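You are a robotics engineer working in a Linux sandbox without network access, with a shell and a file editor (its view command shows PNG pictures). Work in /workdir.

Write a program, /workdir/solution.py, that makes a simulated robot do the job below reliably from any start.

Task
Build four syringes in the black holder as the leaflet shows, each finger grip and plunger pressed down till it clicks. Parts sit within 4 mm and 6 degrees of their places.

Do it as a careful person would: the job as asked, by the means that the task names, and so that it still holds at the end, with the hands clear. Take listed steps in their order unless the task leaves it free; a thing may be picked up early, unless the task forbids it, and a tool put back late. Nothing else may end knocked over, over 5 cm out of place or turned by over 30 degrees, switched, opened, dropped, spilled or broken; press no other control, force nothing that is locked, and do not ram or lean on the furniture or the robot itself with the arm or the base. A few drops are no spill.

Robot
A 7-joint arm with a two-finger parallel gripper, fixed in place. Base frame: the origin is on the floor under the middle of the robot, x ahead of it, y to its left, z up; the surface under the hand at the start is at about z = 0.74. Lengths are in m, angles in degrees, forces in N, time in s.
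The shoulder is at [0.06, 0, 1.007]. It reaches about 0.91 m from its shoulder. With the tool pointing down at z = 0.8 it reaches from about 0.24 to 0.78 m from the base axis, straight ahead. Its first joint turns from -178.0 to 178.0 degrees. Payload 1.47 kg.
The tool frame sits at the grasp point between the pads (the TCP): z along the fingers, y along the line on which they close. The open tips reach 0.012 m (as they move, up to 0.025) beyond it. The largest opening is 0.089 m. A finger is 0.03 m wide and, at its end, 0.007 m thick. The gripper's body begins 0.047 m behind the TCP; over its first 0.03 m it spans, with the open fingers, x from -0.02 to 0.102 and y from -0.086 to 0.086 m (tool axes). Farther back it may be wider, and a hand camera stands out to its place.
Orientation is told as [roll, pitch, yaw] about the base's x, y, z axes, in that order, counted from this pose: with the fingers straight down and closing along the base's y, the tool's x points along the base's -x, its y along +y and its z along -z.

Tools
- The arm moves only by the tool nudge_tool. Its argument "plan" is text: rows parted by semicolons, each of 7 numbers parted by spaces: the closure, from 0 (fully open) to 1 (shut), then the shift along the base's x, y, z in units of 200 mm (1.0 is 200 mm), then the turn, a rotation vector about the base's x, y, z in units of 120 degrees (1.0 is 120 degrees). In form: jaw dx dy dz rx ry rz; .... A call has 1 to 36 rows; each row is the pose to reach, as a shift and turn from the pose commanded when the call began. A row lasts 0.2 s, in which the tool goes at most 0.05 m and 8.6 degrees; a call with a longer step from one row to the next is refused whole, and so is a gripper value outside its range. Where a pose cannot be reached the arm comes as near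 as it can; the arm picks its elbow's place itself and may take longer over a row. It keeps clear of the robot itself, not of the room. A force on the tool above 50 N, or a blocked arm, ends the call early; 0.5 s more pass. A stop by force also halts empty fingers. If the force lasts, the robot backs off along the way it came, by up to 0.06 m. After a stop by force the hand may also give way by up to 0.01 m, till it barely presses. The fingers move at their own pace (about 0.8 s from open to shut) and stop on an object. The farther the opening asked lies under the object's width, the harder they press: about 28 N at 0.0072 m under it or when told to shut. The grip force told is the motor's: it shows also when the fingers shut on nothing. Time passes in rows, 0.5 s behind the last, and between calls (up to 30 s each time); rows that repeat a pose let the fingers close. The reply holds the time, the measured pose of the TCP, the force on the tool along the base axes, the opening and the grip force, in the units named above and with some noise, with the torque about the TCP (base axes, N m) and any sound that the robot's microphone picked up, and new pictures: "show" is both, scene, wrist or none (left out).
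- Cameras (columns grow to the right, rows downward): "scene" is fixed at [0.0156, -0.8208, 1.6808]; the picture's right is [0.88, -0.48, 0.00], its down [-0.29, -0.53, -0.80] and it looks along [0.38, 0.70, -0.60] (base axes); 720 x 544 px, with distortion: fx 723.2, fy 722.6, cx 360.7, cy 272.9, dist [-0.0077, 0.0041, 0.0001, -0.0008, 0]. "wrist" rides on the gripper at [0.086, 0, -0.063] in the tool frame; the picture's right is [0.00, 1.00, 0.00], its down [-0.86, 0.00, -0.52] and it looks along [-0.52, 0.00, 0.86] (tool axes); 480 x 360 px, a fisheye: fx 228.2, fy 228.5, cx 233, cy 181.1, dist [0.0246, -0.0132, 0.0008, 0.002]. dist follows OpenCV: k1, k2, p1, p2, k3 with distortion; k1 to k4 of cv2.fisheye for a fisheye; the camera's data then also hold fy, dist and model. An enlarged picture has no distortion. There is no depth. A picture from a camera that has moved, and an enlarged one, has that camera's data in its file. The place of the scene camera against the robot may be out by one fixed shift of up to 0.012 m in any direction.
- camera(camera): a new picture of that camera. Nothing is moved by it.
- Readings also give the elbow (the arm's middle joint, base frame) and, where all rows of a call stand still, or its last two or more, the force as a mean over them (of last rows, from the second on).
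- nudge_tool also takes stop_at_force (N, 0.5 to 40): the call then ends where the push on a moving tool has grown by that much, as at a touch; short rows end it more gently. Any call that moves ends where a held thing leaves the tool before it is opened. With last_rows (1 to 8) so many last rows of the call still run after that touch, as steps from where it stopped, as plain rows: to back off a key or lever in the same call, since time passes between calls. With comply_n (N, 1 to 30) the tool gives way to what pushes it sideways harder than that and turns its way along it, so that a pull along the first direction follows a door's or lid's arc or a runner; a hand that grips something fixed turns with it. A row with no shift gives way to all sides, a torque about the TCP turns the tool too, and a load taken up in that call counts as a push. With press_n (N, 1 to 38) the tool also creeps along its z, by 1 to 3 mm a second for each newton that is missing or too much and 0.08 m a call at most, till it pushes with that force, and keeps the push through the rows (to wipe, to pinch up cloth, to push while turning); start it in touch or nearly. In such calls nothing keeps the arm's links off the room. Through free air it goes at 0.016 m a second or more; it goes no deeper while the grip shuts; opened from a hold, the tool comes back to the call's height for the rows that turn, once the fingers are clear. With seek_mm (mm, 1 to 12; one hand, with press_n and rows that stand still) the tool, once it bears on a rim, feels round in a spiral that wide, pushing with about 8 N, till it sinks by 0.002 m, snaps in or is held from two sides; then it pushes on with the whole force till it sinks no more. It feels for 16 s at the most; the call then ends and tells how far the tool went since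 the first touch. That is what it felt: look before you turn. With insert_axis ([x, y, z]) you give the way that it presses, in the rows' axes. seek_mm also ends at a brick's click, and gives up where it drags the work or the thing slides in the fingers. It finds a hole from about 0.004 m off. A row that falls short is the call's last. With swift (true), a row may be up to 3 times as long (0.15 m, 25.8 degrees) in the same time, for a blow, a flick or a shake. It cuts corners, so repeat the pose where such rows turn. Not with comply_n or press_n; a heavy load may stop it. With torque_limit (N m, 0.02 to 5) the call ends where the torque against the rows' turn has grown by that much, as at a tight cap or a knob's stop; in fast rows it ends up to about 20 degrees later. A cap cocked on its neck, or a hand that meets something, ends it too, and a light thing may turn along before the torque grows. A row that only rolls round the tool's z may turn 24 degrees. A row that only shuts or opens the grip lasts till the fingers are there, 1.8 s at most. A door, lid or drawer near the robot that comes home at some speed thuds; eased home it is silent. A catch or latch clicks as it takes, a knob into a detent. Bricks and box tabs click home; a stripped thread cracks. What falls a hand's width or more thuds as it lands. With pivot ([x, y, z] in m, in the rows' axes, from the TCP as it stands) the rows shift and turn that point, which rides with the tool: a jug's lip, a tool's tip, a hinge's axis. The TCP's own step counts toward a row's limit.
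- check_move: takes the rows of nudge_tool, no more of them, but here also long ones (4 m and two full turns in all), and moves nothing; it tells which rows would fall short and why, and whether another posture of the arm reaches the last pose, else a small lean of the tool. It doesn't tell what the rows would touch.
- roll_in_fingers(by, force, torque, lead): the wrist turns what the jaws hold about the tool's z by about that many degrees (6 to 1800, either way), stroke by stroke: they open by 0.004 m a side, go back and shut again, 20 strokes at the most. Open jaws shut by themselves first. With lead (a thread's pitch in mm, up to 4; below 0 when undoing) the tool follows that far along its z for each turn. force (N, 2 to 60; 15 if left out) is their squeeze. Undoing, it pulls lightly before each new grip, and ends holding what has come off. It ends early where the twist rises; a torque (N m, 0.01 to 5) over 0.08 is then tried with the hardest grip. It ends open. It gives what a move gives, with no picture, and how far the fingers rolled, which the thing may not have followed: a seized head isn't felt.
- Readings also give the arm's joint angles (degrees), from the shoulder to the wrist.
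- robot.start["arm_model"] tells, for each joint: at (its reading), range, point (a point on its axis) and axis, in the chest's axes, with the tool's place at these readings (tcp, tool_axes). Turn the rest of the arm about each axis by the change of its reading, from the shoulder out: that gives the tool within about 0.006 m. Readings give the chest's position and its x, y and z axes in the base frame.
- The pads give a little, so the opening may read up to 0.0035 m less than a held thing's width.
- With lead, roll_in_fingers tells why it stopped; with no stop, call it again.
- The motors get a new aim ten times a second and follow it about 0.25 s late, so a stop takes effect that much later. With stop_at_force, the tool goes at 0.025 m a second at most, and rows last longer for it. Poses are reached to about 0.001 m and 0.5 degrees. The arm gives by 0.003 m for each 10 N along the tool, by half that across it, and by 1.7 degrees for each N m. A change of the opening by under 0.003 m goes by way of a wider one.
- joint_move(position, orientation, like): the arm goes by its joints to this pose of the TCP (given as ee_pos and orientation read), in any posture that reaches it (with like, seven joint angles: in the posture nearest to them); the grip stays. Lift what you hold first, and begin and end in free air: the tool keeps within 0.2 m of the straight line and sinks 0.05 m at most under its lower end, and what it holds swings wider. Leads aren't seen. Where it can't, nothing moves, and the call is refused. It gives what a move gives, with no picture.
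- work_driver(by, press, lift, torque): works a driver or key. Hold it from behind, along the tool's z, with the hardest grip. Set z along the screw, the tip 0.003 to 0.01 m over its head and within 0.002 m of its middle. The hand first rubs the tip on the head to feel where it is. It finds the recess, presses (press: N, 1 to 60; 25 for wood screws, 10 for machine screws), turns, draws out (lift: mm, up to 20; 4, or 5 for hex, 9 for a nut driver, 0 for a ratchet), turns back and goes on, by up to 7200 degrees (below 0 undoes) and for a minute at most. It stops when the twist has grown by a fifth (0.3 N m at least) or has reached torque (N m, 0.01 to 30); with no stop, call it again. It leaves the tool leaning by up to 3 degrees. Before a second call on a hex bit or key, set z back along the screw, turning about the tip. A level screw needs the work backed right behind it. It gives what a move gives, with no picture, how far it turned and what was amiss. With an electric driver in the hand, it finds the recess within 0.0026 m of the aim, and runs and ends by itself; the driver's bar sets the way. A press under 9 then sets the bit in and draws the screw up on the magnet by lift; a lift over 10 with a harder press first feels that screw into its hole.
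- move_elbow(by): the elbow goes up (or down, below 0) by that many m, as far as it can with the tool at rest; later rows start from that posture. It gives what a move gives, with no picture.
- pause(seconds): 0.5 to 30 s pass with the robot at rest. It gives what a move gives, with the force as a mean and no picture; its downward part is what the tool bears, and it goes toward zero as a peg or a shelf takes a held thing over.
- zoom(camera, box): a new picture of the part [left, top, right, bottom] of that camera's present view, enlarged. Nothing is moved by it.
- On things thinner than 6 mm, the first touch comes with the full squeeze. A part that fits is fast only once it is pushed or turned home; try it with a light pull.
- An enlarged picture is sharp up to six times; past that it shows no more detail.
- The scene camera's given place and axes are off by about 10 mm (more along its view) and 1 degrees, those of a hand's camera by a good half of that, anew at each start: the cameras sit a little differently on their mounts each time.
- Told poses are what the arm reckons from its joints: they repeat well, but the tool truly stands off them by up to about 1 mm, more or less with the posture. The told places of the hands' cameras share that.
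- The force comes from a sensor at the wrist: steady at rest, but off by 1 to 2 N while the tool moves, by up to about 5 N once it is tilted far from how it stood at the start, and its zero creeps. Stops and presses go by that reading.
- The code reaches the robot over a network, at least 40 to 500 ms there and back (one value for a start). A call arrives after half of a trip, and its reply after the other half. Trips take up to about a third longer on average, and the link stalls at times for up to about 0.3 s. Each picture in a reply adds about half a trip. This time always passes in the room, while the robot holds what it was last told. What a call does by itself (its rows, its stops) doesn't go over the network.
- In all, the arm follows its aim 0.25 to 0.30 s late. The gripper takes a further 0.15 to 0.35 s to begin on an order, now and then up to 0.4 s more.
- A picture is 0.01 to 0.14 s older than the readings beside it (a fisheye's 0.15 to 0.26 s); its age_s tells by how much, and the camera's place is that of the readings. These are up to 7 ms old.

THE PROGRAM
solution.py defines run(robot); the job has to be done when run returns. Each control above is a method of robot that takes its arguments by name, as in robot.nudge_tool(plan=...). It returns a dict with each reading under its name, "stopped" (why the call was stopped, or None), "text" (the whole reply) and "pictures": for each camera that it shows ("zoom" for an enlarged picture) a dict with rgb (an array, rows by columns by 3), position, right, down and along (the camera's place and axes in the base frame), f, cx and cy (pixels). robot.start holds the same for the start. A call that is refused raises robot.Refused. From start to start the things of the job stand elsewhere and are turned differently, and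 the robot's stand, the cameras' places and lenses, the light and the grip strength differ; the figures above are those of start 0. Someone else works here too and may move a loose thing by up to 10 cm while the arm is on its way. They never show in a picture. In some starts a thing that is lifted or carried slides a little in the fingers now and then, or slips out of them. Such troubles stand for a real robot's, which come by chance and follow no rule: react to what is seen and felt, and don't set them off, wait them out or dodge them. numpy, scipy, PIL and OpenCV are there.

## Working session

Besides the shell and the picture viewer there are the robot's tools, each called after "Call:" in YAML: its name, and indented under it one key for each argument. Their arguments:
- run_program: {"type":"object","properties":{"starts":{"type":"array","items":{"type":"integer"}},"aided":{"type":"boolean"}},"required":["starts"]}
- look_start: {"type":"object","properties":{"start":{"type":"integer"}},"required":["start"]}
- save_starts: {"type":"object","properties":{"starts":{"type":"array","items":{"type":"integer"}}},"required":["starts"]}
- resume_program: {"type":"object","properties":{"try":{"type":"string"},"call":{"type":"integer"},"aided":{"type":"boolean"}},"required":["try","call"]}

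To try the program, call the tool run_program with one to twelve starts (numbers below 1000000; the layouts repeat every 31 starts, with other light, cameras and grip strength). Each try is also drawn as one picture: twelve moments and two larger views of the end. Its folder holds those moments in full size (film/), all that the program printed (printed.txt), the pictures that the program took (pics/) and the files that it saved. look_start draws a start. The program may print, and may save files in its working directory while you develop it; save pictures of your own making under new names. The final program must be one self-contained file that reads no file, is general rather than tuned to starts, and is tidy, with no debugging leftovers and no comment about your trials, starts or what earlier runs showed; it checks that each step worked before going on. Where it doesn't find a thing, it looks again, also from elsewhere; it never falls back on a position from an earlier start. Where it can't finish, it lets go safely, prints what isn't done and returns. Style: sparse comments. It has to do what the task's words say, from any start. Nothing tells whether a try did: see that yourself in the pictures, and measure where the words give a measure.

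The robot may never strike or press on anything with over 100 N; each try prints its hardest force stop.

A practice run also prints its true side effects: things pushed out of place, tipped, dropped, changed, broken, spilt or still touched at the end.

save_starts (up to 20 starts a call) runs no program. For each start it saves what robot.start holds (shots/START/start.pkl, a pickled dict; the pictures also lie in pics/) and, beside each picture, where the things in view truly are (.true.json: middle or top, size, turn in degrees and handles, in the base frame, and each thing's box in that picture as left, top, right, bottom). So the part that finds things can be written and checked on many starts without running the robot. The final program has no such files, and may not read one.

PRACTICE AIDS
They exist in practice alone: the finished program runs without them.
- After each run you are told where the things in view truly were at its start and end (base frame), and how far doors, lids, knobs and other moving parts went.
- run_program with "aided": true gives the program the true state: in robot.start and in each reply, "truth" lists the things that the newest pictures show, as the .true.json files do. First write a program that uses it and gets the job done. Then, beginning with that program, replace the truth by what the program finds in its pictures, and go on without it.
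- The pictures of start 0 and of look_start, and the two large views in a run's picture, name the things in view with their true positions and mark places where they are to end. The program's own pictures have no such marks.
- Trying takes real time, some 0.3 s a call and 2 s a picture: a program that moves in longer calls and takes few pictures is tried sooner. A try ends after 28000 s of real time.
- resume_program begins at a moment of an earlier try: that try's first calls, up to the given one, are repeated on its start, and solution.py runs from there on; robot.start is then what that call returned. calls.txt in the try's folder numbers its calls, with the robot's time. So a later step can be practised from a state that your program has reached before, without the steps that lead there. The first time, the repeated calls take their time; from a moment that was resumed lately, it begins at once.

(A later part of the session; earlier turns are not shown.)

```bash
cd /workdir && wc -l src/*.py devtail.py && cat mk.sh && cat src/a_geometry.py src/b_view.py
```

```text
  171 src/a_geometry.py
  330 src/b_view.py
  222 src/c_find.py
  173 src/d_arm.py
  118 src/e_move.py
  180 src/f_parts.py
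  205 src/g_bench.py
   82 src/h_plan.py
  303 src/i_job.py
   69 devtail.py
 1853 total
cd /workdir; cat src/*.py devtail.py > solution.py; python3 -m pyflakes solution.py 2>/dev/null; python3 -c "import ast;ast.parse(open('/workdir/solution.py').read())"
"""Builds four syringes in the holder: barrels, then finger grips, then plungers."""
import collections
import contextlib
import itertools
from functools import partial

import cv2
import numpy as np
from scipy.spatial.transform import Rotation

RNG = np.random.default_rng(0)
X, Y, Z = np.eye(3)
DOWN = np.diag([-1.0, 1.0, -1.0])

# Sizes in metres. A barrel's or plunger's frame sits at its tip, z along it;
# a grip's in the middle of its underside, x along its wings; the holder's on the table.
TABLE, CEILING = 0.74, 0.16
SOCKETS = (-0.160, -0.095, 0.095, 0.160)
PLATE, SOCKET_TOP, SOCKET_R = 0.008, 0.064, 0.018
BARREL_LEN, BARREL_R, FLANGE_R = 0.107, 0.0113, 0.016
RINGS = 0.0315 + 0.00882 * np.arange(9) - 0.00025 * (np.arange(9) % 2)
GRIP_R, WING, GRIP_H, GRIP_SINK = 0.0195, 0.029, 0.010, 0.005
PLUNGER_LEN, DISC_R, PLUNGER_SEAT = 0.110, 0.0125, 0.027
MIDDLE = 0.5 * BARREL_LEN * Z
BARREL_PROFILE = np.array([(0.0, 0.003), (0.003, 0.005), (0.026, BARREL_R), (0.104, FLANGE_R), (BARREL_LEN, FLANGE_R)])
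RACK_FLOOR = 0.012
LEAFLET_LEAN = np.array([0.458, 0.0, 0.889])
MAX_OPEN, MAX_LEAN, HOVER = 0.089, 1.1, 0.05
LENS = np.array([0.086, 0.0, -0.063])
MAX_STEPS, MAX_SETBACKS = 120, 24


class Trouble(Exception):
    """A step went wrong and has to be tried afresh."""


# ---------------------------------------------------------------- geometry

def unit(v):
    v = np.asarray(v, float)
    return v / (np.linalg.norm(v, axis=-1, keepdims=True) + 1e-12)


def turn(vector):
    return Rotation.from_rotvec(vector).as_matrix()


def turn_of(matrix):
    return Rotation.from_matrix(matrix).as_rotvec()


def wrap(angle):
    return (angle + np.pi) % (2 * np.pi) - np.pi


def angle_between(a, b):
    return np.arccos(np.clip((unit(a) * unit(b)).sum(-1), -1, 1))


def frame(position=(0, 0, 0), axes=np.eye(3)):
    position, axes = np.asarray(position, float), np.asarray(axes, float)
    pose = np.zeros(np.broadcast_shapes(position.shape[:-1], axes.shape[:-2]) + (4, 4))
    pose[..., :3, :3], pose[..., :3, 3], pose[..., 3, 3] = axes, position, 1
    return pose


def axes_along(z):
    """Axes whose z is the given direction, reached by the shortest turn."""
    z = unit(z)
    side = np.cross(Z, z) + 1e-9 * X
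    return turn(unit(side) * np.arctan2(np.linalg.norm(side, axis=-1), z[..., 2])[..., None])


def apply(pose, points):
    points = np.asarray(points, float)
    if points.ndim == 1:
        return pose[..., :3, :3] @ points + pose[..., :3, 3]
    return points @ np.swapaxes(pose[..., :3, :3], -1, -2) + pose[..., None, :3, 3]


def shifted(pose, shift):
    return frame(pose[..., :3, 3] + shift, pose[..., :3, :3])


def twisted(pose, twist, pivot):
    """The pose shifted by twist[:3] and turned by twist[3:] about a point of its own."""
    axes = turn(twist[..., 3:6]) @ pose[..., :3, :3]
    return frame(apply(pose, pivot) + twist[..., :3] - axes @ pivot, axes)


def twist_between(start, goal):
    return np.append(goal[:3, 3] - start[:3, 3], turn_of(goal[:3, :3] @ start[:3, :3].T))


def backed(tool, distance):
    return tool @ frame(-distance * Z)


def heading(v):
    return np.arctan2(v[..., 1], v[..., 0])


def circle(radius, z, count=48):
    a = np.linspace(0, 2 * np.pi, count, endpoint=False)
    return np.column_stack([radius * np.cos(a), radius * np.sin(a), np.full(count, z)])


def revolved(profile, count=16):
    return np.vstack([circle(radius, level, count) for level, radius in profile])


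def box_points(low, high, spacing):
    """Points on the surface of a box."""
    ticks = [np.linspace(a, b, 1 + int(np.ceil(abs(b - a) / spacing))) for a, b in zip(low, high)]
    grid = np.stack(np.meshgrid(*ticks), -1).reshape(-1, 3)
    return grid[(np.isclose(grid, low) | np.isclose(grid, high)).any(1)]


class Solid:
    """A box (three half sizes) or a cylinder (radius, half height) to keep clear of."""

    def __init__(self, pose, middle, half, margin):
        self.inverse = np.linalg.inv(pose @ frame(middle))
        self.half, self.margin = np.array(half, float), margin

    def room(self, points):
        p = np.abs(self.inverse[:3, :3] @ points.T + self.inverse[:3, 3:])
        if len(self.half) == 2:
            p = np.array([np.hypot(p[0], p[1]), p[2]])
        p -= self.half[:, None]
        return np.linalg.norm(np.maximum(p, 0), axis=0) + np.minimum(p.max(0), 0) - self.margin


def room(solids, points):
    """The distance of each point from the nearest solid, up to 0.1 m."""
    flat = points.reshape(-1, 3)
    least, low, high = np.full(len(flat), 0.1), flat.min(0), flat.max(0)
    for solid in solids:
        if solid.room((low + high)[None] / 2)[0] < np.linalg.norm(high - low) / 2 + 0.1:
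            least = np.minimum(least, solid.room(flat))
    return least.reshape(points.shape[:-1])


def finger_reach(width):
    """How far the fingertips stand out beyond the TCP; they swing on 55 mm links."""
    return np.sqrt(0.055 ** 2 - (0.0355 - (MAX_OPEN - width) / 2) ** 2) - 0.030


def finger_blocks(width):
    y, z = width / 2, finger_reach(width)
    blocks = [((-0.016, y, z - 0.045), (0.016, y + 0.007, z)),
              ((-0.009, y + 0.007, z - 0.045), (0.009, y + 0.015, z - 0.016)),
              ((-0.015, y + 0.003, z - 0.062), (0.015, y + 0.024, z - 0.039)),
              ((-0.012, y + 0.015, z - 0.085), (0.012, y + 0.046, z - 0.052))]
    return blocks + [((a[0], -b[1], a[2]), (b[0], -a[1], b[2])) for a, b in blocks]


BODY_BLOCKS = [((-0.023, -0.052, -0.085), (0.023, 0.052, -0.047)),
               ((-0.033, -0.052, -0.130), (0.033, 0.052, -0.085)),
               ((-0.060, -0.030, -0.140), (-0.030, 0.030, -0.088)),
               ((0.070, -0.016, -0.092), (0.105, 0.016, -0.047)),
               ((0.030, -0.006, -0.115), (0.085, 0.006, -0.075)),
               ((-0.045, -0.045, -0.200), (0.045, 0.045, -0.130))]
BODY_POINTS = np.vstack([box_points(np.array(a) - 0.004, np.array(b) + 0.004, 0.02) for a, b in BODY_BLOCKS]
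                        + [circle(r, z, 12) for r, z in ((0.06, -0.2), (0.075, -0.25), (0.06, -0.31))])


def hand_points(*widths):
    """Points on the hand, with the fingers at each of the given openings."""
    blocks = [block for width in widths for block in finger_blocks(width)]
    return np.vstack([box_points(a, b, 0.011 if b[2] > 0 else 0.018) for a, b in blocks] + [BODY_POINTS])


# ---------------------------------------------------------------- pictures

class View:
    """A picture of the hand camera. `mount` is its error: shift, turn and focal scale."""

    def __init__(self, picture, mount, tool, width):
        self.picture, self.mount, self.tool, self.width = picture, mount, tool, width
        self.rgb = np.asarray(picture["rgb"], np.uint8)
        self.told_axes = np.column_stack([picture[k] for k in ("right", "down", "along")])
        self.focal = np.array([picture["f"], picture.get("fy", picture["f"])], float)
        self.centre = np.array([picture["cx"], picture["cy"]], float)
        self.dist = picture["dist"] if picture.get("model") == "fisheye" else None
        self.maps, self.mask = {}, "open"

    @property
    def eye(self):
        return self.picture["position"] + self.told_axes @ self.mount[:3]

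    @property
    def axes(self):
        return self.told_axes @ cv2.Rodrigues(self.mount[3:6].copy())[0]

    def bent(self, angle):
        return angle * np.polyval([*self.dist[3::-1], 1], angle * angle)

    def pixel_of(self, d):
        if self.dist is None:
            plane = d[..., :2] / np.maximum(d[..., 2:], 1e-3)
        else:
            r = np.hypot(d[..., :1], d[..., 1:2]) + 1e-9
            plane = d[..., :2] / r * self.bent(np.minimum(np.arctan2(r, d[..., 2:]), 1.5))
        return plane * self.focal * (1 + self.mount[6]) + self.centre

    def direction_of(self, pixels):
        plane = (pixels - self.centre) / (self.focal * (1 + self.mount[6]))
        if self.dist is None:
            return unit(np.concatenate([plane, np.ones_like(plane[..., :1])], -1))
        r = np.linalg.norm(plane, axis=-1, keepdims=True) + 1e-9
        angle = r * r / self.bent(r)
        return np.concatenate([plane / r * np.sin(angle), np.cos(angle)], -1)

    def project(self, points):
        return self.pixel_of((points - self.eye) @ self.axes)

    def rays(self, pixels):
        return self.direction_of(pixels) @ self.axes.T

    def on_level(self, pixels, z):
        rays = self.rays(pixels)
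        return self.eye + rays * ((z - self.eye[2]) / np.minimum(rays[..., 2], -0.05))[..., None]

    def whole(self, name):
        if name not in self.maps:
            self.maps[name] = getattr(self, "map_" + name)()
        return self.maps[name]

    def read(self, name, pixels):
        image = self.whole(name)
        flat = np.clip(pixels, -9, 9999).astype(np.float32).reshape(-1, 2)
        values = cv2.remap(image, np.resize(flat, (len(flat) // 1000 + 1, 1000, 2)), None, cv2.INTER_LINEAR)
        return values.reshape((-1,) + image.shape[2:])[:len(flat)].reshape(pixels.shape[:-1] + image.shape[2:])

    def sees(self, pixels):
        return self.read(self.mask, pixels) > 0

    def erase(self, points):
        """Takes the lines of a thing that has been found out of the picture."""
        cv2.fillConvexPoly(self.whole("lines"), cv2.convexHull(self.project(points).astype(np.int32)), (0, 0))

    def map_filled(self):
        filled = np.array(self.picture.get("filled", np.ones(self.rgb.shape[:2], np.uint8)), np.uint8)
        if self.dist is not None:
            filled &= cv2.circle(np.zeros_like(filled), self.centre.astype(int), int(1.07 * self.focal[0]), 1, -1)
        return filled

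    def map_open(self):
        """1 where the picture shows the room, 0 on the hand and outside the lens's circle."""
        seen = self.map_filled()
        for low, high in finger_blocks(self.width) + BODY_BLOCKS[:1]:
            pixels = self.project(apply(self.tool, box_points(np.array(low) - 4e-4, np.array(high) + 4e-4, 0.01)))
            cv2.fillConvexPoly(seen, cv2.convexHull(np.clip(pixels, -2e4, 2e4).astype(np.int32)), 0)
        return cv2.erode(seen, np.ones((5, 5)), borderValue=0)

    def map_grey(self):
        pixels = self.rgb[::3, ::3][self.whole("open")[::3, ::3] > 0]
        top = pixels.max(1, initial=0)
        grey = pixels[(pixels.min(1, initial=255) > 0.68 * top) & (top > 50) & (top < 250)]
        return np.median(grey, 0) if len(grey) > 100 else np.full(3, 128)

    def even(self, channel):
        """A colour channel relative to the picture's usual grey."""
        return cv2.GaussianBlur(self.rgb[..., channel] / np.float32(self.whole("grey")[channel]), (0, 0), 0.6)

    def warmth(self):
        red, blue = self.even(0), self.even(2)
        return (red - blue) / (red + blue + 0.15)

    def map_orange(self):
        return np.clip(self.warmth() / 0.5, 0, 1)

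    def map_brown(self):
        return np.clip((self.warmth() - 0.08) / 0.2, 0, 1)

    def map_blue(self):
        return np.clip(-self.warmth() / 0.4, 0, 1)

    def map_dark(self):
        return np.clip(1 - np.maximum(self.even(0), self.even(2)), -0.1, 1)

    def map_pale(self):
        return np.log(np.minimum(self.even(0), self.even(2)) + 0.1)

    def map_edges(self):
        """Edges, as vectors at twice the angle of their normals."""
        x, y = (cv2.Sobel(np.log(self.even(0) + 0.15), -1, *order, scale=0.125) for order in ((1, 0), (0, 1)))
        return np.dstack([x * x - y * y, 2 * x * y]) * (self.whole("open") / (x * x + y * y + 0.0004))[..., None]

    def map_lines(self):
        """Thin dark lines, told like the edges."""
        dents = cv2.morphologyEx(np.log(self.even(0) + 0.15), cv2.MORPH_BLACKHAT, np.ones((7, 7)))
        dents = cv2.GaussianBlur(dents, (0, 0), 0.9)
        xx, yy, xy = (cv2.Sobel(dents, -1, *order, scale=-0.25) for order in ((2, 0), (0, 2), (1, 1)))
        lines = np.dstack([xx - yy, 2 * xy])
        lines *= ((xx + yy > 0) * self.whole("open") / (np.hypot(xx - yy, 2 * xy) + 0.03))[..., None]
        return lines

    def map_wide_lines(self):
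        return cv2.GaussianBlur(self.whole("lines"), (0, 0), 1.5) * 1.8


def stitched(whole, tiles, scale):
    """The enlarged tiles of one fisheye view, joined to a sharper fisheye view."""
    size = tuple(int(n * scale) for n in whole.rgb.shape[1::-1])
    rays = whole.rays(np.dstack(np.indices(whole.rgb.shape[:2])[::-1]).astype(float))
    total, weight = np.zeros(size[::-1] + (3,), np.uint8), np.zeros(size[::-1], np.float32)
    for tile in sorted(tiles, key=lambda tile: tile.focal[0]):
        pixels = tile.pixel_of(rays @ tile.axes).astype(np.float32)
        inside = (pixels > 0).all(2) & (pixels < tile.rgb.shape[1::-1]).all(2)
        gain = np.median((whole.rgb[inside] + 1.0) / (cv2.remap(tile.rgb, pixels, None, cv2.INTER_LINEAR)[inside] + 1.0), 0)
        left, top, width, height = cv2.boundingRect(inside.astype(np.uint8))
        pixels = cv2.resize(pixels[top:top + height, left:left + width], None, fx=scale, fy=scale)
        part = np.s_[top * scale:(top + height) * scale, left * scale:(left + width) * scale]
        depth = np.minimum(pixels - 2, np.float32(tile.rgb.shape[1::-1]) - 3 - pixels).min(2)
        share = np.where(weight[part] > 0, np.clip(depth / 20, 0, 1), depth > 0).astype(np.float32)
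        evened = np.clip(tile.rgb * gain, 0, 255).astype(np.uint8)
        total[part] = cv2.blendLinear(cv2.remap(evened, pixels, None, cv2.INTER_CUBIC), total[part], share, 1 - share)
        weight[part] += share
    (f, fy), (cx, cy) = whole.focal * scale, (whole.centre + 0.5) * scale - 0.5
    picture = dict(whole.picture, rgb=total, f=f, fy=fy, cx=cx, cy=cy, filled=weight > 0)
    return View(picture, whole.mount, whole.tool, whole.width)


# ---------------------------------------------------------------- searching by score

def climb(score, pose, spread, pivot, rounds=12, count=200, shrink=0.75):
    """Random search round a pose, in shrinking steps."""
    spread, best = np.array(spread, float), score(pose[None])[0]
    for _ in range(rounds):
        twists = RNG.normal(size=(count, 6)) * spread * RNG.uniform(0.2, 1, (count, 1))
        trials = twisted(pose, twists, pivot)
        values = score(trials)
        mean = twisted(pose, twists[np.argsort(-values)[:count // 20]].mean(0), pivot)
        for trial, value in ((trials[values.argmax()], values.max()), (mean, score(mean[None])[0])):
            if value > best:
                pose, best = trial, value
        spread *= shrink
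    return pose, best


def distinct(finds, pivot, apart, least):
    kept = []
    for pose, value in sorted(finds, key=lambda find: -find[1]):
        if value > least and all(np.linalg.norm(apply(pose, pivot) - apply(p, pivot)) > apart for p, _ in kept):
            kept.append((pose, value))
    return kept


def search(score, seeds, spread, pivot, apart, starts, least, **effort):
    """Climbs from the best seeds; gives (pose, score) of the distinct finds, best first."""
    if not len(seeds):
        return []
    values = np.concatenate([score(seeds[i:i + 1000]) for i in range(0, len(seeds), 1000)])
    places, finds = apply(seeds, pivot), []
    while len(finds) < starts and np.isfinite(values.max()):
        i = values.argmax()
        finds.append(climb(score, seeds[i], spread, pivot, **effort))
        values[np.linalg.norm(places - places[i], axis=1) < apart / 2] = -np.inf
    return distinct(finds, pivot, apart, least)


def contrast(views, signal, inner, outer):
    """Scores poses by how much more of a signal their inner probes show than their outer ones."""
    probes = np.vstack([inner, outer])

    def score(poses):
        points = apply(poses, probes)
        total = weight = 0
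        for view in views:
            pixels = view.project(points)
            values, seen = view.read(signal, pixels), view.sees(pixels)
            seen = seen[:, :len(inner)] & seen[:, len(inner):]
            total = total + (seen * np.clip(values[:, :len(inner)] - values[:, len(inner):], -0.6, 0.6)).sum(1)
            weight = weight + seen.sum(1)
        return total / (weight + 0.3 * len(inner))
    return score


def spots(views, signal, least, z, count):
    """Random places on a level where the views show a signal."""
    places = [np.zeros((0, 3))]
    for view in views:
        rows, columns = np.nonzero((view.whole(signal) > least) & (view.whole("open") > 0))
        places.append(view.on_level(np.column_stack([columns, rows]).astype(float), z))
    places = np.vstack(places)
    places = places[(np.hypot(places[:, 0], places[:, 1]) < 1.25) & (places[:, 0] > 0.1)]
    return places[RNG.integers(len(places), size=count)] if len(places) else places


def flat_seeds(places, anchors):
    """Level poses, turned at random, with one of their anchors on each place."""
    axes = turn(RNG.uniform(-np.pi, np.pi, (len(places), 1)) * Z)
    anchors = np.asarray(anchors, float)[RNG.integers(len(anchors), size=len(places))]
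    return frame(places - (axes @ anchors[..., None])[..., 0], axes)


# ---------------------------------------------------------------- fitting outlines

def rounded_box(low, high, radius):
    ways = unit([w for w in itertools.product((-1, 0, 1), repeat=3) if any(w)])
    corners = box_points(np.array(low) + radius, np.array(high) - radius, 1)
    return (corners[:, None] + radius * ways).reshape(-1, 3)


def cylinder(radius, low, high):
    return np.vstack([circle(radius, low), circle(radius, high)])


HOLDER_SHAPE = [(cylinder(SOCKET_R, PLATE, SOCKET_TOP) + y * Y, "dark") for y in SOCKETS]
GRIP_SHAPE = [(cylinder(GRIP_R, 0, GRIP_H), "orange")] + [
    (rounded_box((0.0185, -0.0078, 0), (WING, 0.0078, GRIP_H), 0.0015) * (side, 1, 1), "orange") for side in (1, -1)]
PLUNGER_SHAPE, PLUNGER_HEAD = (
    [(cylinder(DISC_R - 0.0004, PLUNGER_LEN - 0.003, PLUNGER_LEN), "blue"),
     (np.vstack([box_points((-x, -y, foot), (x, y, PLUNGER_LEN - 0.003), 1)
                 for x, y in ((0.0068, 0.001), (0.001, 0.0068))]), "blue")] for foot in (0.014, 0.087))
PLUNGER_SHAPE.append((cylinder(0.00925, 0.001, 0.012), "dark"))


def outline(view, shape, pose):
    """Points of a shape on its outline in a view, their normals in the picture and their signals."""
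    pixels = [view.project(apply(pose, points)).astype(np.float32) for points, _ in shape]
    hulls = [cv2.convexHull(p, returnPoints=False)[:, 0] for p in pixels]
    parts = []
    for k, ((points, signal), hull) in enumerate(zip(shape, hulls)):
        loop = np.append(hull, hull[0])
        along = np.append(0, np.cumsum(np.linalg.norm(np.diff(pixels[k][loop], axis=0), axis=1)))
        at = np.interp(np.linspace(0, along[-1], int(np.clip(along[-1] / 5, 12, 120)), endpoint=False),
                       along, np.arange(len(loop)))
        first, share = at.astype(int), (at % 1)[:, None]
        own = points[loop[first]] * (1 - share) + points[loop[first + 1]] * share
        normal = unit(pixels[k][loop[first + 1]] - pixels[k][loop[first]]) @ [[0, -1], [1, 0]]
        middle = view.project(apply(pose, own))
        free = view.sees(middle - 3 * normal)
        for other in set(range(len(shape))) - {k}:
            free &= np.array([cv2.pointPolygonTest(pixels[other][hulls[other]], tuple(p), True) < -3 for p in middle])
        parts.append((own[free], normal[free], np.full(free.sum(), signal)))
    return [np.concatenate(column) for column in zip(*parts)]


def trace(view, shape, pose, reach):
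    """Finds the picture's edges within `reach` metres of a shape's outline.

    Gives the outline's own points, their normals, the edge pixels and which were found.
    """
    own, normal, signals = outline(view, shape, pose)
    if not len(own):
        return own, normal, normal, np.zeros(0, bool)
    middle = view.project(apply(pose, own))
    scale = view.focal[0] / np.linalg.norm(apply(pose, own.mean(0)) - view.eye)

    def read(pixels):
        values = np.zeros(pixels.shape[:2])
        for signal in set(signals):
            values[signals == signal] = view.read(signal, pixels[signals == signal])
        return np.where(view.sees(pixels), values, np.nan)

    if reach > 0.004:
        ticks = np.arange(-reach, reach, 0.001) * scale
        shifts = np.stack(np.meshgrid(ticks, ticks), -1).reshape(-1, 2)
        inner, outer = (read((middle + side * 0.0015 * scale * normal)[:, None] + shifts) for side in (-1, 1))
        middle, reach = middle + shifts[np.nansum(np.clip(inner - outer, -0.4, 0.4), 0).argmax()], 0.003
    steps = np.arange(-max(3, round(reach * scale)), max(3, round(reach * scale)) + 0.1, 0.5)
    values = read(middle[:, None] + steps[:, None] * normal[:, None])
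    fall = np.nan_to_num(values[:, :-4] - values[:, 4:])
    best = (fall * (1 - 0.3 * np.abs(steps[2:-2]) / steps[-1]))[:, 1:-1].argmax(1) + 1
    a, b, c = (fall[np.arange(len(best)), best + d] for d in (-1, 0, 1))
    offset = steps[best + 2] + 0.25 * np.clip((c - a) / np.maximum(2 * b - a - c, 1e-6), -1, 1)
    return own, normal, middle + offset[:, None] * normal, b > 0.07


def fit_outline(views, shape, pose, spread, reaches=(0.008, 0.003, 0.003, 0.0015, 0.001, 0.001), mount_spread=None):
    """Fits a pose, and if asked the camera's mount, to the edges in the views.

    `spread` is how far each may be from the guess. Gives the pose and the share of its outline that fits.
    """
    pivot, mount = np.vstack([points for points, _ in shape]).mean(0), views[0].mount
    spread = np.concatenate([spread, [] if mount_spread is None else mount_spread])
    x = np.concatenate([np.zeros(6), mount])[:len(spread)]

    def misfits(x, traces):
        mount[:len(x) - 6] = x[6:]
        moved, parts = twisted(pose, x, pivot), []
        for view, (own, normal, edge, _) in zip(views, traces):
            points = apply(moved, own)
            size = np.linalg.norm(points - view.eye, axis=1) / view.focal[0]
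            parts.append(((view.project(points) - edge) * normal).sum(1) * size)
        return np.concatenate(parts)

    for reach in reaches:
        traces = [trace(view, shape, twisted(pose, x, pivot), reach) for view in views]
        found = np.concatenate([t[3] for t in traces])
        for _ in range(3):
            errors = misfits(x, traces)
            slopes = np.column_stack([(misfits(x + 1e-5 * e, traces) - errors) / 1e-5 for e in np.eye(len(x))])
            weights = found / (1 + (4 * errors / reach) ** 2) ** 2 / 0.001 ** 2
            x = x - np.linalg.solve(slopes.T * weights @ slopes + np.diag(spread ** -2),
                                    slopes.T * weights @ errors + x / spread ** 2)
    good = found & (np.abs(misfits(x, traces)) < 0.0007)
    return twisted(pose, x, pivot), good.sum() / max(len(good), 40)
```

```bash
cd /workdir && cat src/c_find.py
```

```text
# ---------------------------------------------------------------- finding things

FLAT = np.array([0.008, 0.008, 0, 0, 0, 0.08])
STEADY = np.array([0.01, 0.01, 0.003, 0.01, 0.01, 0.1])


def find_holder(views, table):
    """The holder's pose with x away from the robot, or None."""
    inner = np.repeat([(0, y, z) for y in SOCKETS for z in (0.03, 0.05)], 3, axis=0)
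    outer = inner + [step for y in SOCKETS for _ in range(2)
                     for step in ((0.04, 0, -0.02), (-0.04, 0, -0.02), (0, -0.6 * y, -0.02) if abs(y) < 0.1
                                  else (0, 0.25 * y, -0.02))]
    seeds = flat_seeds(spots(views, "dark", 0.5, table + 0.04, 40000), [(0, y, 0.04) for y in SOCKETS])
    finds = search(contrast(views, "dark", inner, outer), seeds, FLAT * (1, 1, 1, 1, 1, 0.5), np.zeros(3), 0.03, 6, 0.25)
    if not finds:
        return None
    pose = finds[0][0]
    return pose if pose[:2, 0] @ pose[:2, 3] > 0 else pose @ frame(axes=turn(np.pi * Z))


def scatter(holder, low, high, turns, count):
    """Random level poses in a stretch of the table, given in the holder's frame."""
    places = np.column_stack([RNG.uniform(low, high, (count, 2)), np.zeros(count)])
    return holder @ frame(places, turn(RNG.uniform(-turns, turns, (count, 1)) * Z))


def find_leaflet(views, holder):
    """The frame in the middle of the leaflet's lower edge, x towards its back."""
    def edges(step):
        points = [(y, step) for y in np.linspace(-0.19, 0.19, 12)]
        points += [(side * (0.21 - step), up) for side in (-1, 1) for up in np.linspace(0.02, 0.16, 5)]
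        return np.array([y * Y + up * LEAFLET_LEAN for y, up in points])
    rough, fine = (contrast(views, "pale", edges(step), edges(-step)) for step in (0.01, 0.004))
    seeds, spread = scatter(holder, (0.03, -0.25), (0.33, 0.3), 0.6, 20000), FLAT * (1, 1, 1, 1, 1, 0.5)
    return [climb(fine, pose, spread / 2, 0 * Z) for pose, _ in search(rough, seeds, spread, 0 * Z, 0.05, 5, 0.1)[:1]]


def find_stand(views, holder):
    holes = np.array([(0, y, 0.055) for y in (-0.075, -0.025, 0.025, 0.075)])
    steps = [(x, y, 0) for x in (-0.015, 0.015) for y in (-0.013, 0.013)]
    inner = np.array([hole + step for hole in holes for step in steps] * 2)
    outer = np.vstack([np.repeat(holes, 4, axis=0), inner[:16] * (2.2, 1, 1)])
    seeds = flat_seeds(spots(views, "pale", 0.25, holder[2, 3] + 0.055, 30000), inner)
    return search(contrast(views, "pale", inner, outer), seeds, FLAT * 0.7, 0 * Z, 0.04, 12, 0.12)[:1]


def find_cases(views, holder):
    edge = np.array([(-0.07, y, 0.0) for y in np.linspace(-0.11, 0.11, 6)]
                    + [(x, side * 0.125, 0.0) for x in (-0.05, -0.02, 0.01) for side in (-1, 1)])
    outward = np.where(edge[:, :1] < -0.06, -X, np.sign(edge[:, 1:2]) * Y)
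    inner = np.vstack([edge - 0.01 * outward + 0.01 * Z, edge[6:] - 0.01 * outward[6:] + 0.08 * Z])
    outer = np.vstack([edge + 0.01 * outward, edge[6:] + 0.015 * outward[6:] + 0.085 * Z])
    seeds = scatter(holder, (0.2, -0.55), (0.45, 0.65), 0.5, 20000)
    return search(contrast(views, "brown", inner, outer), seeds, FLAT, 0 * Z, 0.24, 6, 0.2)[:2]


def grip_score(views):
    ring = circle(0.015, GRIP_H, 12)
    wings = np.array([(side * 0.0245, y, GRIP_H) for side in (-1, 1) for y in (-0.002, 0.002)] * 3)
    beside = ring[np.abs(ring[:, 1]) > 0.01]
    inner = np.vstack([ring, beside, wings])
    outer = np.vstack([ring * (0.1, 0.1, 0.7), beside * (1.8, 1.8, 0.5), wings[:8] * (1, 7.5, 0.5), wings[8:] * (1.45, 1, 0.5)])
    return contrast(views, "orange", inner, outer)


def find_grips(views, table, wanted):
    seeds = flat_seeds(spots(views, "orange", 0.6, table + GRIP_H, 20000), circle(0.015, GRIP_H))
    return search(grip_score(views), seeds[wanted(seeds[:, :3, 3])], (0.003, 0.003, 0.001, 0, 0, 0.3), 0 * Z,
                  0.035, 16, 0.15, rounds=8, count=100)


def underhang(axes, profile):
    """How far the lowest point of a round part lies below its tip."""
    upness = axes[..., 2:]
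    return (profile[:, 1] * np.sqrt(np.maximum(1 - upness ** 2, 0)) - profile[:, 0] * upness).max(-1)


def arcs(poses, eye, levels, radius, degrees):
    """Points on circles round the poses' z axes; 0 degrees faces the eye."""
    tip, axis, angles = poses[:, :3, 3], poses[:, :3, 2], np.radians(degrees)[:, None]
    side = unit(np.cross(axis, eye - tip))
    around = np.cos(angles) * np.cross(side, axis)[:, None] + np.sin(angles) * side[:, None]
    return tip[:, None, None] + np.reshape(levels, (-1, 1, 1)) * axis[:, None, None] + radius * around[:, None]


def drawn(view, signal, curves):
    """How well each point of the curves lies on a thin dark line."""
    pixels = view.project(curves)
    (x, y), lines = np.moveaxis(unit(np.gradient(pixels, axis=2)), -1, 0), view.read(signal, pixels)
    return lines[..., 0] * (y * y - x * x) - 2 * lines[..., 1] * x * y


def flange_score(view, poses):
    """How well the rim and the bore of a barrel's flange lie on edges."""
    def fit(radius):
        return drawn(view, "edges", arcs(poses, view.eye, BARREL_LEN - 0.001, radius, np.arange(0, 360, 12))).mean((1, 2))
    return (fit(0.0158) + fit(0.0098) - fit(0.0175) - fit(0.0075)) / 2


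def barrel_score(views, signal="lines", table=None, count=9):
    """Scores poses by a barrel's printed rings, the rim of its flange and its dark cap."""
    def score(poses):
        total = 0
        for view in views:
            rings = drawn(view, signal, arcs(poses, view.eye, RINGS, BARREL_R, np.linspace(-60, 60, count))).mean(2)
            value = 0.5 * rings.mean(1) + 0.5 * np.sort(rings, 1)[:, 1:6].mean(1)
            if count > 3:
                rim = drawn(view, signal, arcs(poses, view.eye, 0.1064, 0.0153, np.arange(0, 360, 18)))
                cap = view.read("dark", view.project(arcs(poses, view.eye, (0.003, 0.006), 0.0085, (-90, 90))))
                core = view.read("dark", view.project(arcs(poses, view.eye, (0.003, 0.006), 0.003, (-60, 60))))
                value += 0.3 * rim.mean((1, 2)) + 0.3 * np.clip(core - cap, -0.1, 0.3).mean((1, 2))
            ends = view.project(apply(poses, RINGS[[0, -1], None] * Z))
            total = total + value * np.clip(np.linalg.norm(ends[:, 0] - ends[:, 1], axis=1) / 20 - 1.6, 0, 1)
            if signal == "lines":
                total = total + 0.5 * flange_score(view, poses)
        if table is None:
            return total / len(views)
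        gap = poses[:, 2, 3] - underhang(poses[:, :3, 2], BARREL_PROFILE) - table
        return total / len(views) - 20 * np.maximum(np.abs(gap - 0.0045) - 0.006, 0)
    return score


def barrel_seeds(view, table, count, wanted):
    """Resting barrels with one of their thick rings on a dark line of the picture."""
    lines = view.whole("lines")
    pixels = np.argwhere(cv2.magnitude(lines[..., 0], lines[..., 1]) > 0.3)[:, ::-1].astype(float)
    pixels = pixels[wanted(view.on_level(pixels, table + 0.01)) | wanted(view.on_level(pixels, table + 0.08))]
    if not len(pixels):
        return np.zeros((0, 4, 4))
    pixels = pixels[RNG.integers(len(pixels), size=count)]
    line = view.read("lines", pixels)
    angle = np.arctan2(line[:, 1], line[:, 0]) / 2
    ray = view.rays(pixels)
    across = unit(np.cross(ray, view.rays(pixels + np.column_stack([np.cos(angle), np.sin(angle)]))))
    level = unit(np.cross(across, Z)) * RNG.choice((-1, 1), (count, 1))
    steep = unit(Z - across * across[:, 2:])
    kind = RNG.uniform(size=(count, 1))
    slope = np.where(kind < 0.45, RNG.normal(0.02, 0.04, kind.shape), RNG.uniform(0, np.pi / 2, kind.shape))
    axis = np.where((kind > 0.8) & (np.abs(across[:, 2:]) < 0.2), Z, np.cos(slope) * level + np.sin(slope) * steep)
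    front = unit(np.cross(np.cross(axis, -ray), axis))
    offset = RNG.choice(RINGS[::2], (count, 1)) * axis + BARREL_R * front
    height = table + RNG.choice((0, 0, PLATE), count) + underhang(axis, BARREL_PROFILE) + offset[:, 2]
    seeds = frame(view.on_level(pixels, height) - offset, axes_along(axis))
    return seeds[wanted(apply(seeds, MIDDLE))]


def settle_barrel(views, pose, table=None, tries=1):
    """Refines a pose, minding that the rings also fit when shifted or, at rest, end for end."""
    wide, fine = barrel_score(views, "wide_lines", table), barrel_score(views, "lines", table)

    def refined(pose):
        pose = climb(wide, pose, (0.003,) * 3 + (0.04,) * 3, MIDDLE, 8)[0]
        return climb(fine, pose, (0.001,) * 3 + (0.012,) * 3, MIDDLE, 10)

    finds = [refined(pose)] if tries > 1 else []
    pose = finds[0][0] if finds else pose
    ends = [pose] + [pose @ frame((RINGS[0] + RINGS[-1]) * Z, turn(np.pi * X))] * (table is not None)
    trials = np.array([end @ frame(k * (RINGS[2] - RINGS[0]) / 2 * Z) for end in ends for k in range(-4, 5)])
    finds += [refined(trial) for trial in trials[np.argsort(-barrel_score(views, "wide_lines")(trials))[:tries]]]
    return max(finds, key=lambda find: find[1])


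def seated_barrel(view, upright_pose):
    """How a barrel leans in its socket, and how plainly its flange shows."""
    leans = np.array([(x, y, 0) for x, y in itertools.product(np.arange(-0.06, 0.06, 0.003), repeat=2)])
    poses = upright_pose @ frame(axes=turn(leans))
    scores = flange_score(view, poses) - 20 * (leans ** 2).sum(1)
    return poses[scores.argmax()], scores.max()


def find_barrels(views, table, wanted, count=150000, starts=40):
    """(pose, score) of the barrels that rest at wanted places, best first."""
    quick, seeds = barrel_score(views, "wide_lines", count=3), []
    for view in views * (count // 10000 // len(views)):
        some = barrel_seeds(view, table, 10000, wanted)
        if len(some):
            seeds.append(some[np.argsort(-quick(some))[:300]])
    if not seeds:
        return []
    finds = search(barrel_score(views, "wide_lines", table), np.concatenate(seeds), (0.003,) * 3 + (0.05,) * 3, MIDDLE,
                   0.025, starts, 0.1, rounds=8, count=100)
    finds = distinct([settle_barrel(views, pose, table) for pose, _ in finds[:14]], MIDDLE, 0.018, 0.15)
    kept = []
    while finds and finds[0][1] > 0.15:
        kept.append(finds.pop(0))
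        for view in views:
            view.erase(apply(kept[-1][0], revolved(BARREL_PROFILE[2:] * (1, 1.1))))
        score = barrel_score(views, "lines", table)
        finds = sorted(((pose, score(pose[None])[0]) for pose, _ in finds), key=lambda find: -find[1])
    for view in views:
        view.maps.clear()
    return kept


def plunger_score(views):
    """Scores poses by a plunger's blue stem and disc."""
    def score(poses):
        total = weight = 0
        for view in views:
            for levels, inside, outside, degrees in ((np.linspace(0.035, 0.085, 5), 0.002, 0.013, (-90, 90)),
                                                     (0.109, 0.008, 0.017, np.linspace(80, 280, 10))):
                inner, outer = (view.project(arcs(poses, view.eye, levels, r, degrees)) for r in (inside, outside))
                seen = view.sees(inner) & view.sees(outer)
                total = total + (seen * np.minimum(view.read("blue", inner) - view.read("blue", outer), 0.6)).sum((1, 2))
                weight = weight + seen.sum((1, 2))
        return total / (weight + 6)
    return score


def find_plungers(views, table, wanted):
    places = spots(views, "blue", 0.5, table + RACK_FLOOR + PLUNGER_LEN, 6000)
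    standing = frame(places - PLUNGER_LEN * Z)
    lying = flat_seeds(spots(views, "blue", 0.5, table + 0.011, 12000), np.outer(np.linspace(0.03, 0.11, 9), X) + 0.002 * Z)
    lying = lying @ frame(axes=turn((np.pi / 2 - 0.035) * Y))
    finds = []
    for seeds, spread, trust in ((standing, (0.004, 0.004, 0, 0, 0, 0), 1.4),
                                 (lying, (0.004, 0.004, 0.001, 0.02, 0.02, 0.1), 1)):
        finds += [(pose, trust * score) for pose, score in search(
            plunger_score(views), seeds[wanted(apply(seeds, MIDDLE))], spread, MIDDLE, 0.03, 20, 0.15, rounds=8, count=100)]
    return distinct(finds, MIDDLE, 0.025, 0.15)
```

```bash
cd /workdir && cat src/d_arm.py src/e_move.py
```

```text
# ---------------------------------------------------------------- the arm

def upright(yaw, tilt=0.0):
    """Tool axes: fingers down, the camera looking towards `yaw`; tilt raises the camera's side."""
    return turn(yaw * Z) @ turn(tilt * Y) @ DOWN


def lean_and_yaw(axes):
    lean = axes_along(-axes[..., 2])
    return turn_of(lean), heading((np.swapaxes(lean, -1, -2) @ axes @ DOWN)[..., 0])


class Kinematics:
    def __init__(self, start):
        model, chest = start["arm_model"], frame(start["chest position"], np.transpose(start["chest axes"]))
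        self.rest, self.limits = np.radians(model["at"]), np.radians(model["range"])
        self.points, self.axes = apply(chest, model["point"]), unit(model["axis"]) @ chest[:3, :3].T
        self.tool = chest @ frame(model["tcp"], Rotation.from_matrix(np.transpose(model["tool_axes"])).as_matrix())
        self.shoulder = self.points[1]
        self.wrist = apply(np.linalg.inv(self.tool), self.points[6])
        self.span = np.linalg.norm(self.points[3] - self.shoulder) + np.linalg.norm(self.points[5] - self.points[3]) + 0.07

    def forward(self, joints):
        links, chain = frame(self.points, turn(self.axes * (joints - self.rest)[:, None])) @ frame(-self.points), [frame()]
        for link in links:
            chain.append(chain[-1] @ link)
        before = np.array(chain[:-1])
        axes = (before[:, :3, :3] @ self.axes[..., None])[..., 0]
        points = (before[:, :3, :3] @ self.points[..., None])[..., 0] + before[:, :3, 3]
        return chain[-1] @ self.tool, points, axes

    def bearing(self, pose):
        return heading(pose[..., :3, 3] - self.shoulder)

    def roll(self, pose):
        """About what the last joint reads at this pose, up to whole turns."""
        return wrap(self.bearing(pose) - lean_and_yaw(pose[..., :3, :3])[1] - np.pi)

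    def stretch(self, pose):
        """How far the arm is stretched at a pose; 1 is straight."""
        return np.linalg.norm(apply(pose, self.wrist - 0.097 * Z) - self.shoulder, axis=-1) / self.span

    def solve(self, pose):
        """Joint angles for a pose with the elbow up, or None."""
        if self.stretch(pose) > 0.995:
            return None
        joints = np.array([self.bearing(pose), 0.3, 0, 1.5, 0, 1.2, np.clip(self.roll(pose), -2.8, 2.8)])
        low, high = self.limits[:, 0] + 0.12, self.limits[:, 1] - 0.12
        low[3] = 0.45
        for _ in range(40):
            tool, points, axes = self.forward(joints)
            error = np.append(pose[:3, 3] - tool[:3, 3], 0.3 * turn_of(pose[:3, :3] @ tool[:3, :3].T))
            if np.abs(error).max() < 5e-4:
                return joints
            slopes = np.vstack([np.cross(axes, tool[:3, 3] - points).T, 0.3 * axes.T])
            for _ in range(2):
                step = slopes.T @ np.linalg.solve(slopes @ slopes.T + 1e-4 * np.eye(6), error)
                slopes = slopes * ~(((joints <= low) & (step < 0)) | ((joints >= high) & (step > 0)))
            joints = np.clip(joints + step * min(1, 0.4 / np.abs(step).max(initial=1e-9)), low, high)
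        return None


class Arm:
    def __init__(self, robot):
        self.robot, self.kinematics = robot, Kinematics(robot.start)
        self.reading, self.lens = robot.start, robot.start["pictures"]["wrist"]
        self.aim, self.opening = self.pose, min(robot.start["width"], MAX_OPEN)
        self.mount = np.zeros(7)
        self.lens_pose = np.linalg.inv(self.pose) @ frame(self.lens["position"], self.view(self.lens).told_axes)
        self.clicks = 0

    @property
    def pose(self):
        turned = Rotation.from_euler("xyz", self.reading["orientation"], degrees=True).as_matrix()
        return frame(self.reading["ee_pos"], turned @ DOWN)

    @property
    def joints(self):
        return np.radians(self.reading["joint angles"])

    @property
    def width(self):
        return self.reading["width"]

    def note(self, reply):
        self.reading = reply
        self.clicks += "snap" in str(reply.get("heard"))

    def plan(self, poses):
        rows = np.column_stack([np.full(len(poses), np.clip(1 - self.opening / MAX_OPEN, 0, 1)),
                                (poses[:, :3, 3] - self.aim[:3, 3]) / 0.2,
                                np.degrees(turn_of(poses[:, :3, :3] @ self.aim[:3, :3].T)) / 120])
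        return ";".join(" ".join(f"{value:.5f}" for value in row) for row in rows)

    def follow(self, corners, step=0.04, **options):
        """Moves through the poses; gives the reason if it was stopped on the way."""
        poses = between([self.aim, *corners, corners[-1]], step)[1:]
        while len(poses):
            swing = np.linalg.norm(turn_of(poses[:36, :3, :3] @ self.aim[:3, :3].T), axis=1)
            count = np.argmax(np.append(swing > 2.9, True))
            rows, poses = poses[:count], poses[count:]
            self.note(self.robot.nudge_tool(plan=self.plan(rows), **options))
            off = np.linalg.norm(self.pose[:3, 3] - rows[-1, :3, 3])
            if self.reading["stopped"] or (off > 0.004 and np.linalg.norm(self.reading["wrist_force"]) < 3):
                self.aim = self.pose
                return self.reading["stopped"] or "fell short"
            self.aim = rows[-1]
        return None

    def go(self, corners, **options):
        stopped = self.follow(corners, **options)
        if stopped:
            raise Trouble(stopped)

    def set_opening(self, width):
        if abs(width - self.opening) > 1e-4:
            self.opening = width
            self.note(self.robot.nudge_tool(plan=self.plan(np.array([self.aim] * 3))))

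    def rest(self):
        self.note(self.robot.pause(seconds=0.5))
        self.aim = twisted(self.aim, 0.4 * twist_between(self.aim, self.pose), 0 * Z)

    def swing_to(self, pose, joints):
        angles = Rotation.from_matrix(pose[:3, :3] @ DOWN).as_euler("xyz", degrees=True)
        try:
            self.note(self.robot.joint_move(position=pose[:3, 3].tolist(), orientation=angles.tolist(),
                                            like=np.degrees(joints).tolist()))
        except self.robot.Refused:
            return False
        arrived = not self.reading["stopped"] and np.linalg.norm(self.pose[:3, 3] - pose[:3, 3]) < 0.004
        self.aim = pose if arrived else self.pose
        return arrived

    def view(self, picture):
        return View(picture, self.mount, self.pose, self.width)

    def picture(self):
        return self.view(self.robot.camera(camera="wrist")["pictures"]["wrist"])

    def blank(self):
        """The present view without taking a picture, to aim an enlarged one."""
        pose = self.pose @ self.lens_pose
        return self.view(dict(self.lens, position=pose[:3, 3], right=pose[:3, 0], down=pose[:3, 1], along=pose[:3, 2]))

    def enlarge(self, middle, half):
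        size = np.array(self.lens["rgb"].shape[1::-1])
        half = min(half, size[1] / 2)
        middle = np.clip(middle, half, size - half)
        box = np.round([*(middle - half), *(middle + half)]).astype(int).tolist()
        return self.view(self.robot.zoom(camera="wrist", box=box)["pictures"]["zoom"])

    def close_up(self, points, border=0.008):
        view = self.blank()
        pixels = view.project(points)
        extra = border * view.focal[0] / np.linalg.norm(points.mean(0) - view.eye)
        return self.enlarge((pixels.min(0) + pixels.max(0)) / 2, max(40, np.ptp(pixels, axis=0).max() / 2 + extra))

    def panorama(self, points, tile=120):
        """The plain picture, and a sharp one of the part of it that holds the points."""
        whole = self.picture()
        pixels = whole.project(points)
        pixels = pixels[whole.sees(pixels)]
        if not len(pixels):
            return whole, whole
        low, span = pixels.min(0), np.ptp(pixels, axis=0) + 1
        counts = np.ceil(span / tile)
        low = low - (counts * tile - span) / 2
        cells, shares = np.unique((pixels - low) // tile, axis=0, return_counts=True)
        cells = cells[shares >= min(shares.max(), 0.02 * len(pixels))]
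        return whole, stitched(whole, [self.enlarge(low + (cell + 0.5) * tile, tile / 2 + 1) for cell in cells], 4)


# ---------------------------------------------------------------- getting about

def viewpoint(target, azimuth, slant, height, tilt=0.0):
    """The tool pose from which the camera sees a target `height` below it, `slant` off the vertical."""
    axes = upright(azimuth, tilt)
    eye = target + height * (Z - np.tan(slant) * turn(azimuth * Z) @ X)
    return frame(eye - axes @ LENS, axes)


def between(corners, spacing):
    """Poses along straight moves from corner to corner."""
    poses = [corners[0]]
    for start, goal in zip(corners, corners[1:]):
        twist = twist_between(start, goal)
        count = int(max(np.linalg.norm(twist[:3]) / spacing, np.linalg.norm(twist[3:]) / 0.14)) + 1
        poses += [twisted(start, twist * (i + 1) / count, 0 * Z) for i in range(count)]
    return np.array(poses)


class Mover(Arm):
    """Moves the hand up out of the parts, across above them and down again."""

    def __init__(self, robot):
        super().__init__(robot)
        self.table = TABLE
        self.solids = []
        self.load = np.zeros((0, 3))

    def body(self):
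        return np.vstack([hand_points(self.width), self.load])

    def raised(self, pose, body, extra=0.0):
        return shifted(pose, max(0, self.table + CEILING + extra - apply(pose, body)[:, 2].min()) * Z)

    def drawn_in(self, pose, pull):
        out = (pose[:3, 3] - self.kinematics.shoulder) * (1, 1, 0)
        return shifted(pose, -unit(out) * np.clip(np.linalg.norm(out) - 0.33, 0, pull))

    def space(self, poses, body):
        return room(self.solids, apply(poses, body)).min(-1)

    def possible(self, pose, body):
        return self.space(pose, body) > 0 and self.kinematics.solve(pose) is not None

    def options(self, tools, costs, body):
        """Indices of the tool poses that are free and within reach, the most comfortable first."""
        lean, roll = angle_between(tools[:, :3, 2], -Z), np.abs(self.kinematics.roll(tools))
        lowest, stretch = (tools[:, 2, :3] @ body.T).min(1) + tools[:, 2, 3], self.kinematics.stretch(tools)
        kept = np.flatnonzero((lean < MAX_LEAN) & (roll < 2.85) & (lowest > self.table + 0.0012) & (stretch < 0.995))
        if not len(kept):
            return
        space = np.concatenate([self.space(tools[some], body) for some in np.array_split(kept, len(kept) // 60 + 1)])
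        costs = costs + lean ** 2 + 2 * np.maximum(roll - 2.3, 0) + 30 * np.maximum(stretch - 0.95, 0)
        costs = costs[kept] + 1.5 * np.maximum(1 - space / 0.02, 0)
        for i in kept[space > 0][np.argsort(costs[space > 0])][:120]:
            if self.kinematics.solve(tools[i]) is not None:
                yield i

    def way_up(self, pose, body):
        """Corners that lead from a pose to above the parts, or None."""
        top, least = self.raised(pose, body), min(0.004, self.space(pose, body)) - 0.001
        for lift, pull in itertools.product((0.03, 0.005), (0, 0.02, 0.04, 0.07, 0.11)):
            corners = [pose, shifted(pose, min(lift, top[2, 3] - pose[2, 3]) * Z), self.drawn_in(top, pull)]
            if (self.kinematics.stretch(corners[-1]) < max(0.975, self.kinematics.stretch(pose) + 0.001)
                    and self.space(between(corners, 0.015), body).min() > least
                    and all(self.kinematics.solve(corner) is not None for corner in corners[1:])):
                return corners
        return None

    def crossing(self, ends, rolls, body):
        """Poses between two ends that keep the last joint off its limit."""
        shoulder, states = self.kinematics.shoulder, []
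        for pose, near in zip(ends, rolls):
            states.append([np.linalg.norm((pose[:3, 3] - shoulder)[:2]), self.kinematics.bearing(pose), pose[2, 3],
                           near + wrap(self.kinematics.roll(pose) - near), *lean_and_yaw(pose[:3, :3])[0]])
        change = np.abs(np.diff(states, axis=0)[0])
        count = int(max(np.linalg.norm(change[:3] * (1, 0.7, 1)) / 0.04, (change[1] + change[3:].sum()) / 0.13)) + 2
        return [self.raised(frame((shoulder[0] + r * np.cos(bearing), shoulder[1] + r * np.sin(bearing), z),
                                  turn(lean) @ upright(bearing - roll - np.pi)), body)
                for r, bearing, z, roll, *lean in np.linspace(*states, count)]

    def cross(self, goal):
        """Rises and goes over to a pose above the parts; tells whether the arm got there."""
        body = self.body()
        up = self.way_up(self.aim, body) or [self.aim, self.raised(self.aim, body)]
        rolls = self.joints[6], self.kinematics.solve(goal)[6]
        for pull, extra in ((0, 0), (0.04, 0.02), (0.1, 0.04), (0.2, 0.08), (0.3, 0.14)):
            across = self.crossing([self.drawn_in(self.raised(end, body, extra), pull) for end in (up[-1], goal)],
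                                   rolls, body)
            if all(self.possible(pose, body) for pose in across[1:-1:2]):
                break
        stopped = self.follow(up[1:] + across + [goal])
        if stopped and "short" not in stopped:
            raise Trouble(stopped)
        return not stopped

    def unwind(self):
        """Brings the arm to its plain posture, high above the table."""
        bearing = self.kinematics.bearing(self.pose)
        home = frame(self.kinematics.shoulder * (1, 1, 0) + 0.42 * turn(bearing * Z) @ X + (self.table + 0.33) * Z,
                     upright(bearing - np.clip(self.joints[6], -2.2, 2.2) - np.pi))
        self.cross(home)
        if self.pose[2, 3] > self.table + 0.28:
            self.swing_to(home, self.kinematics.solve(home))

    def travel(self, goal):
        down = self.way_up(goal, self.body())
        if down is None:
            raise Trouble("there is no free way")
        if not self.cross(down[-1]) or np.abs(self.joints[[0, 2, 4]]).max() > 2.0:
            self.unwind()
            if not self.cross(down[-1]):
                raise Trouble("the arm fell short")
        if np.abs(down[-1] - goal).max() > 1e-4:
            self.go(down[-2::-1], step=0.02)
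        self.rest()
```

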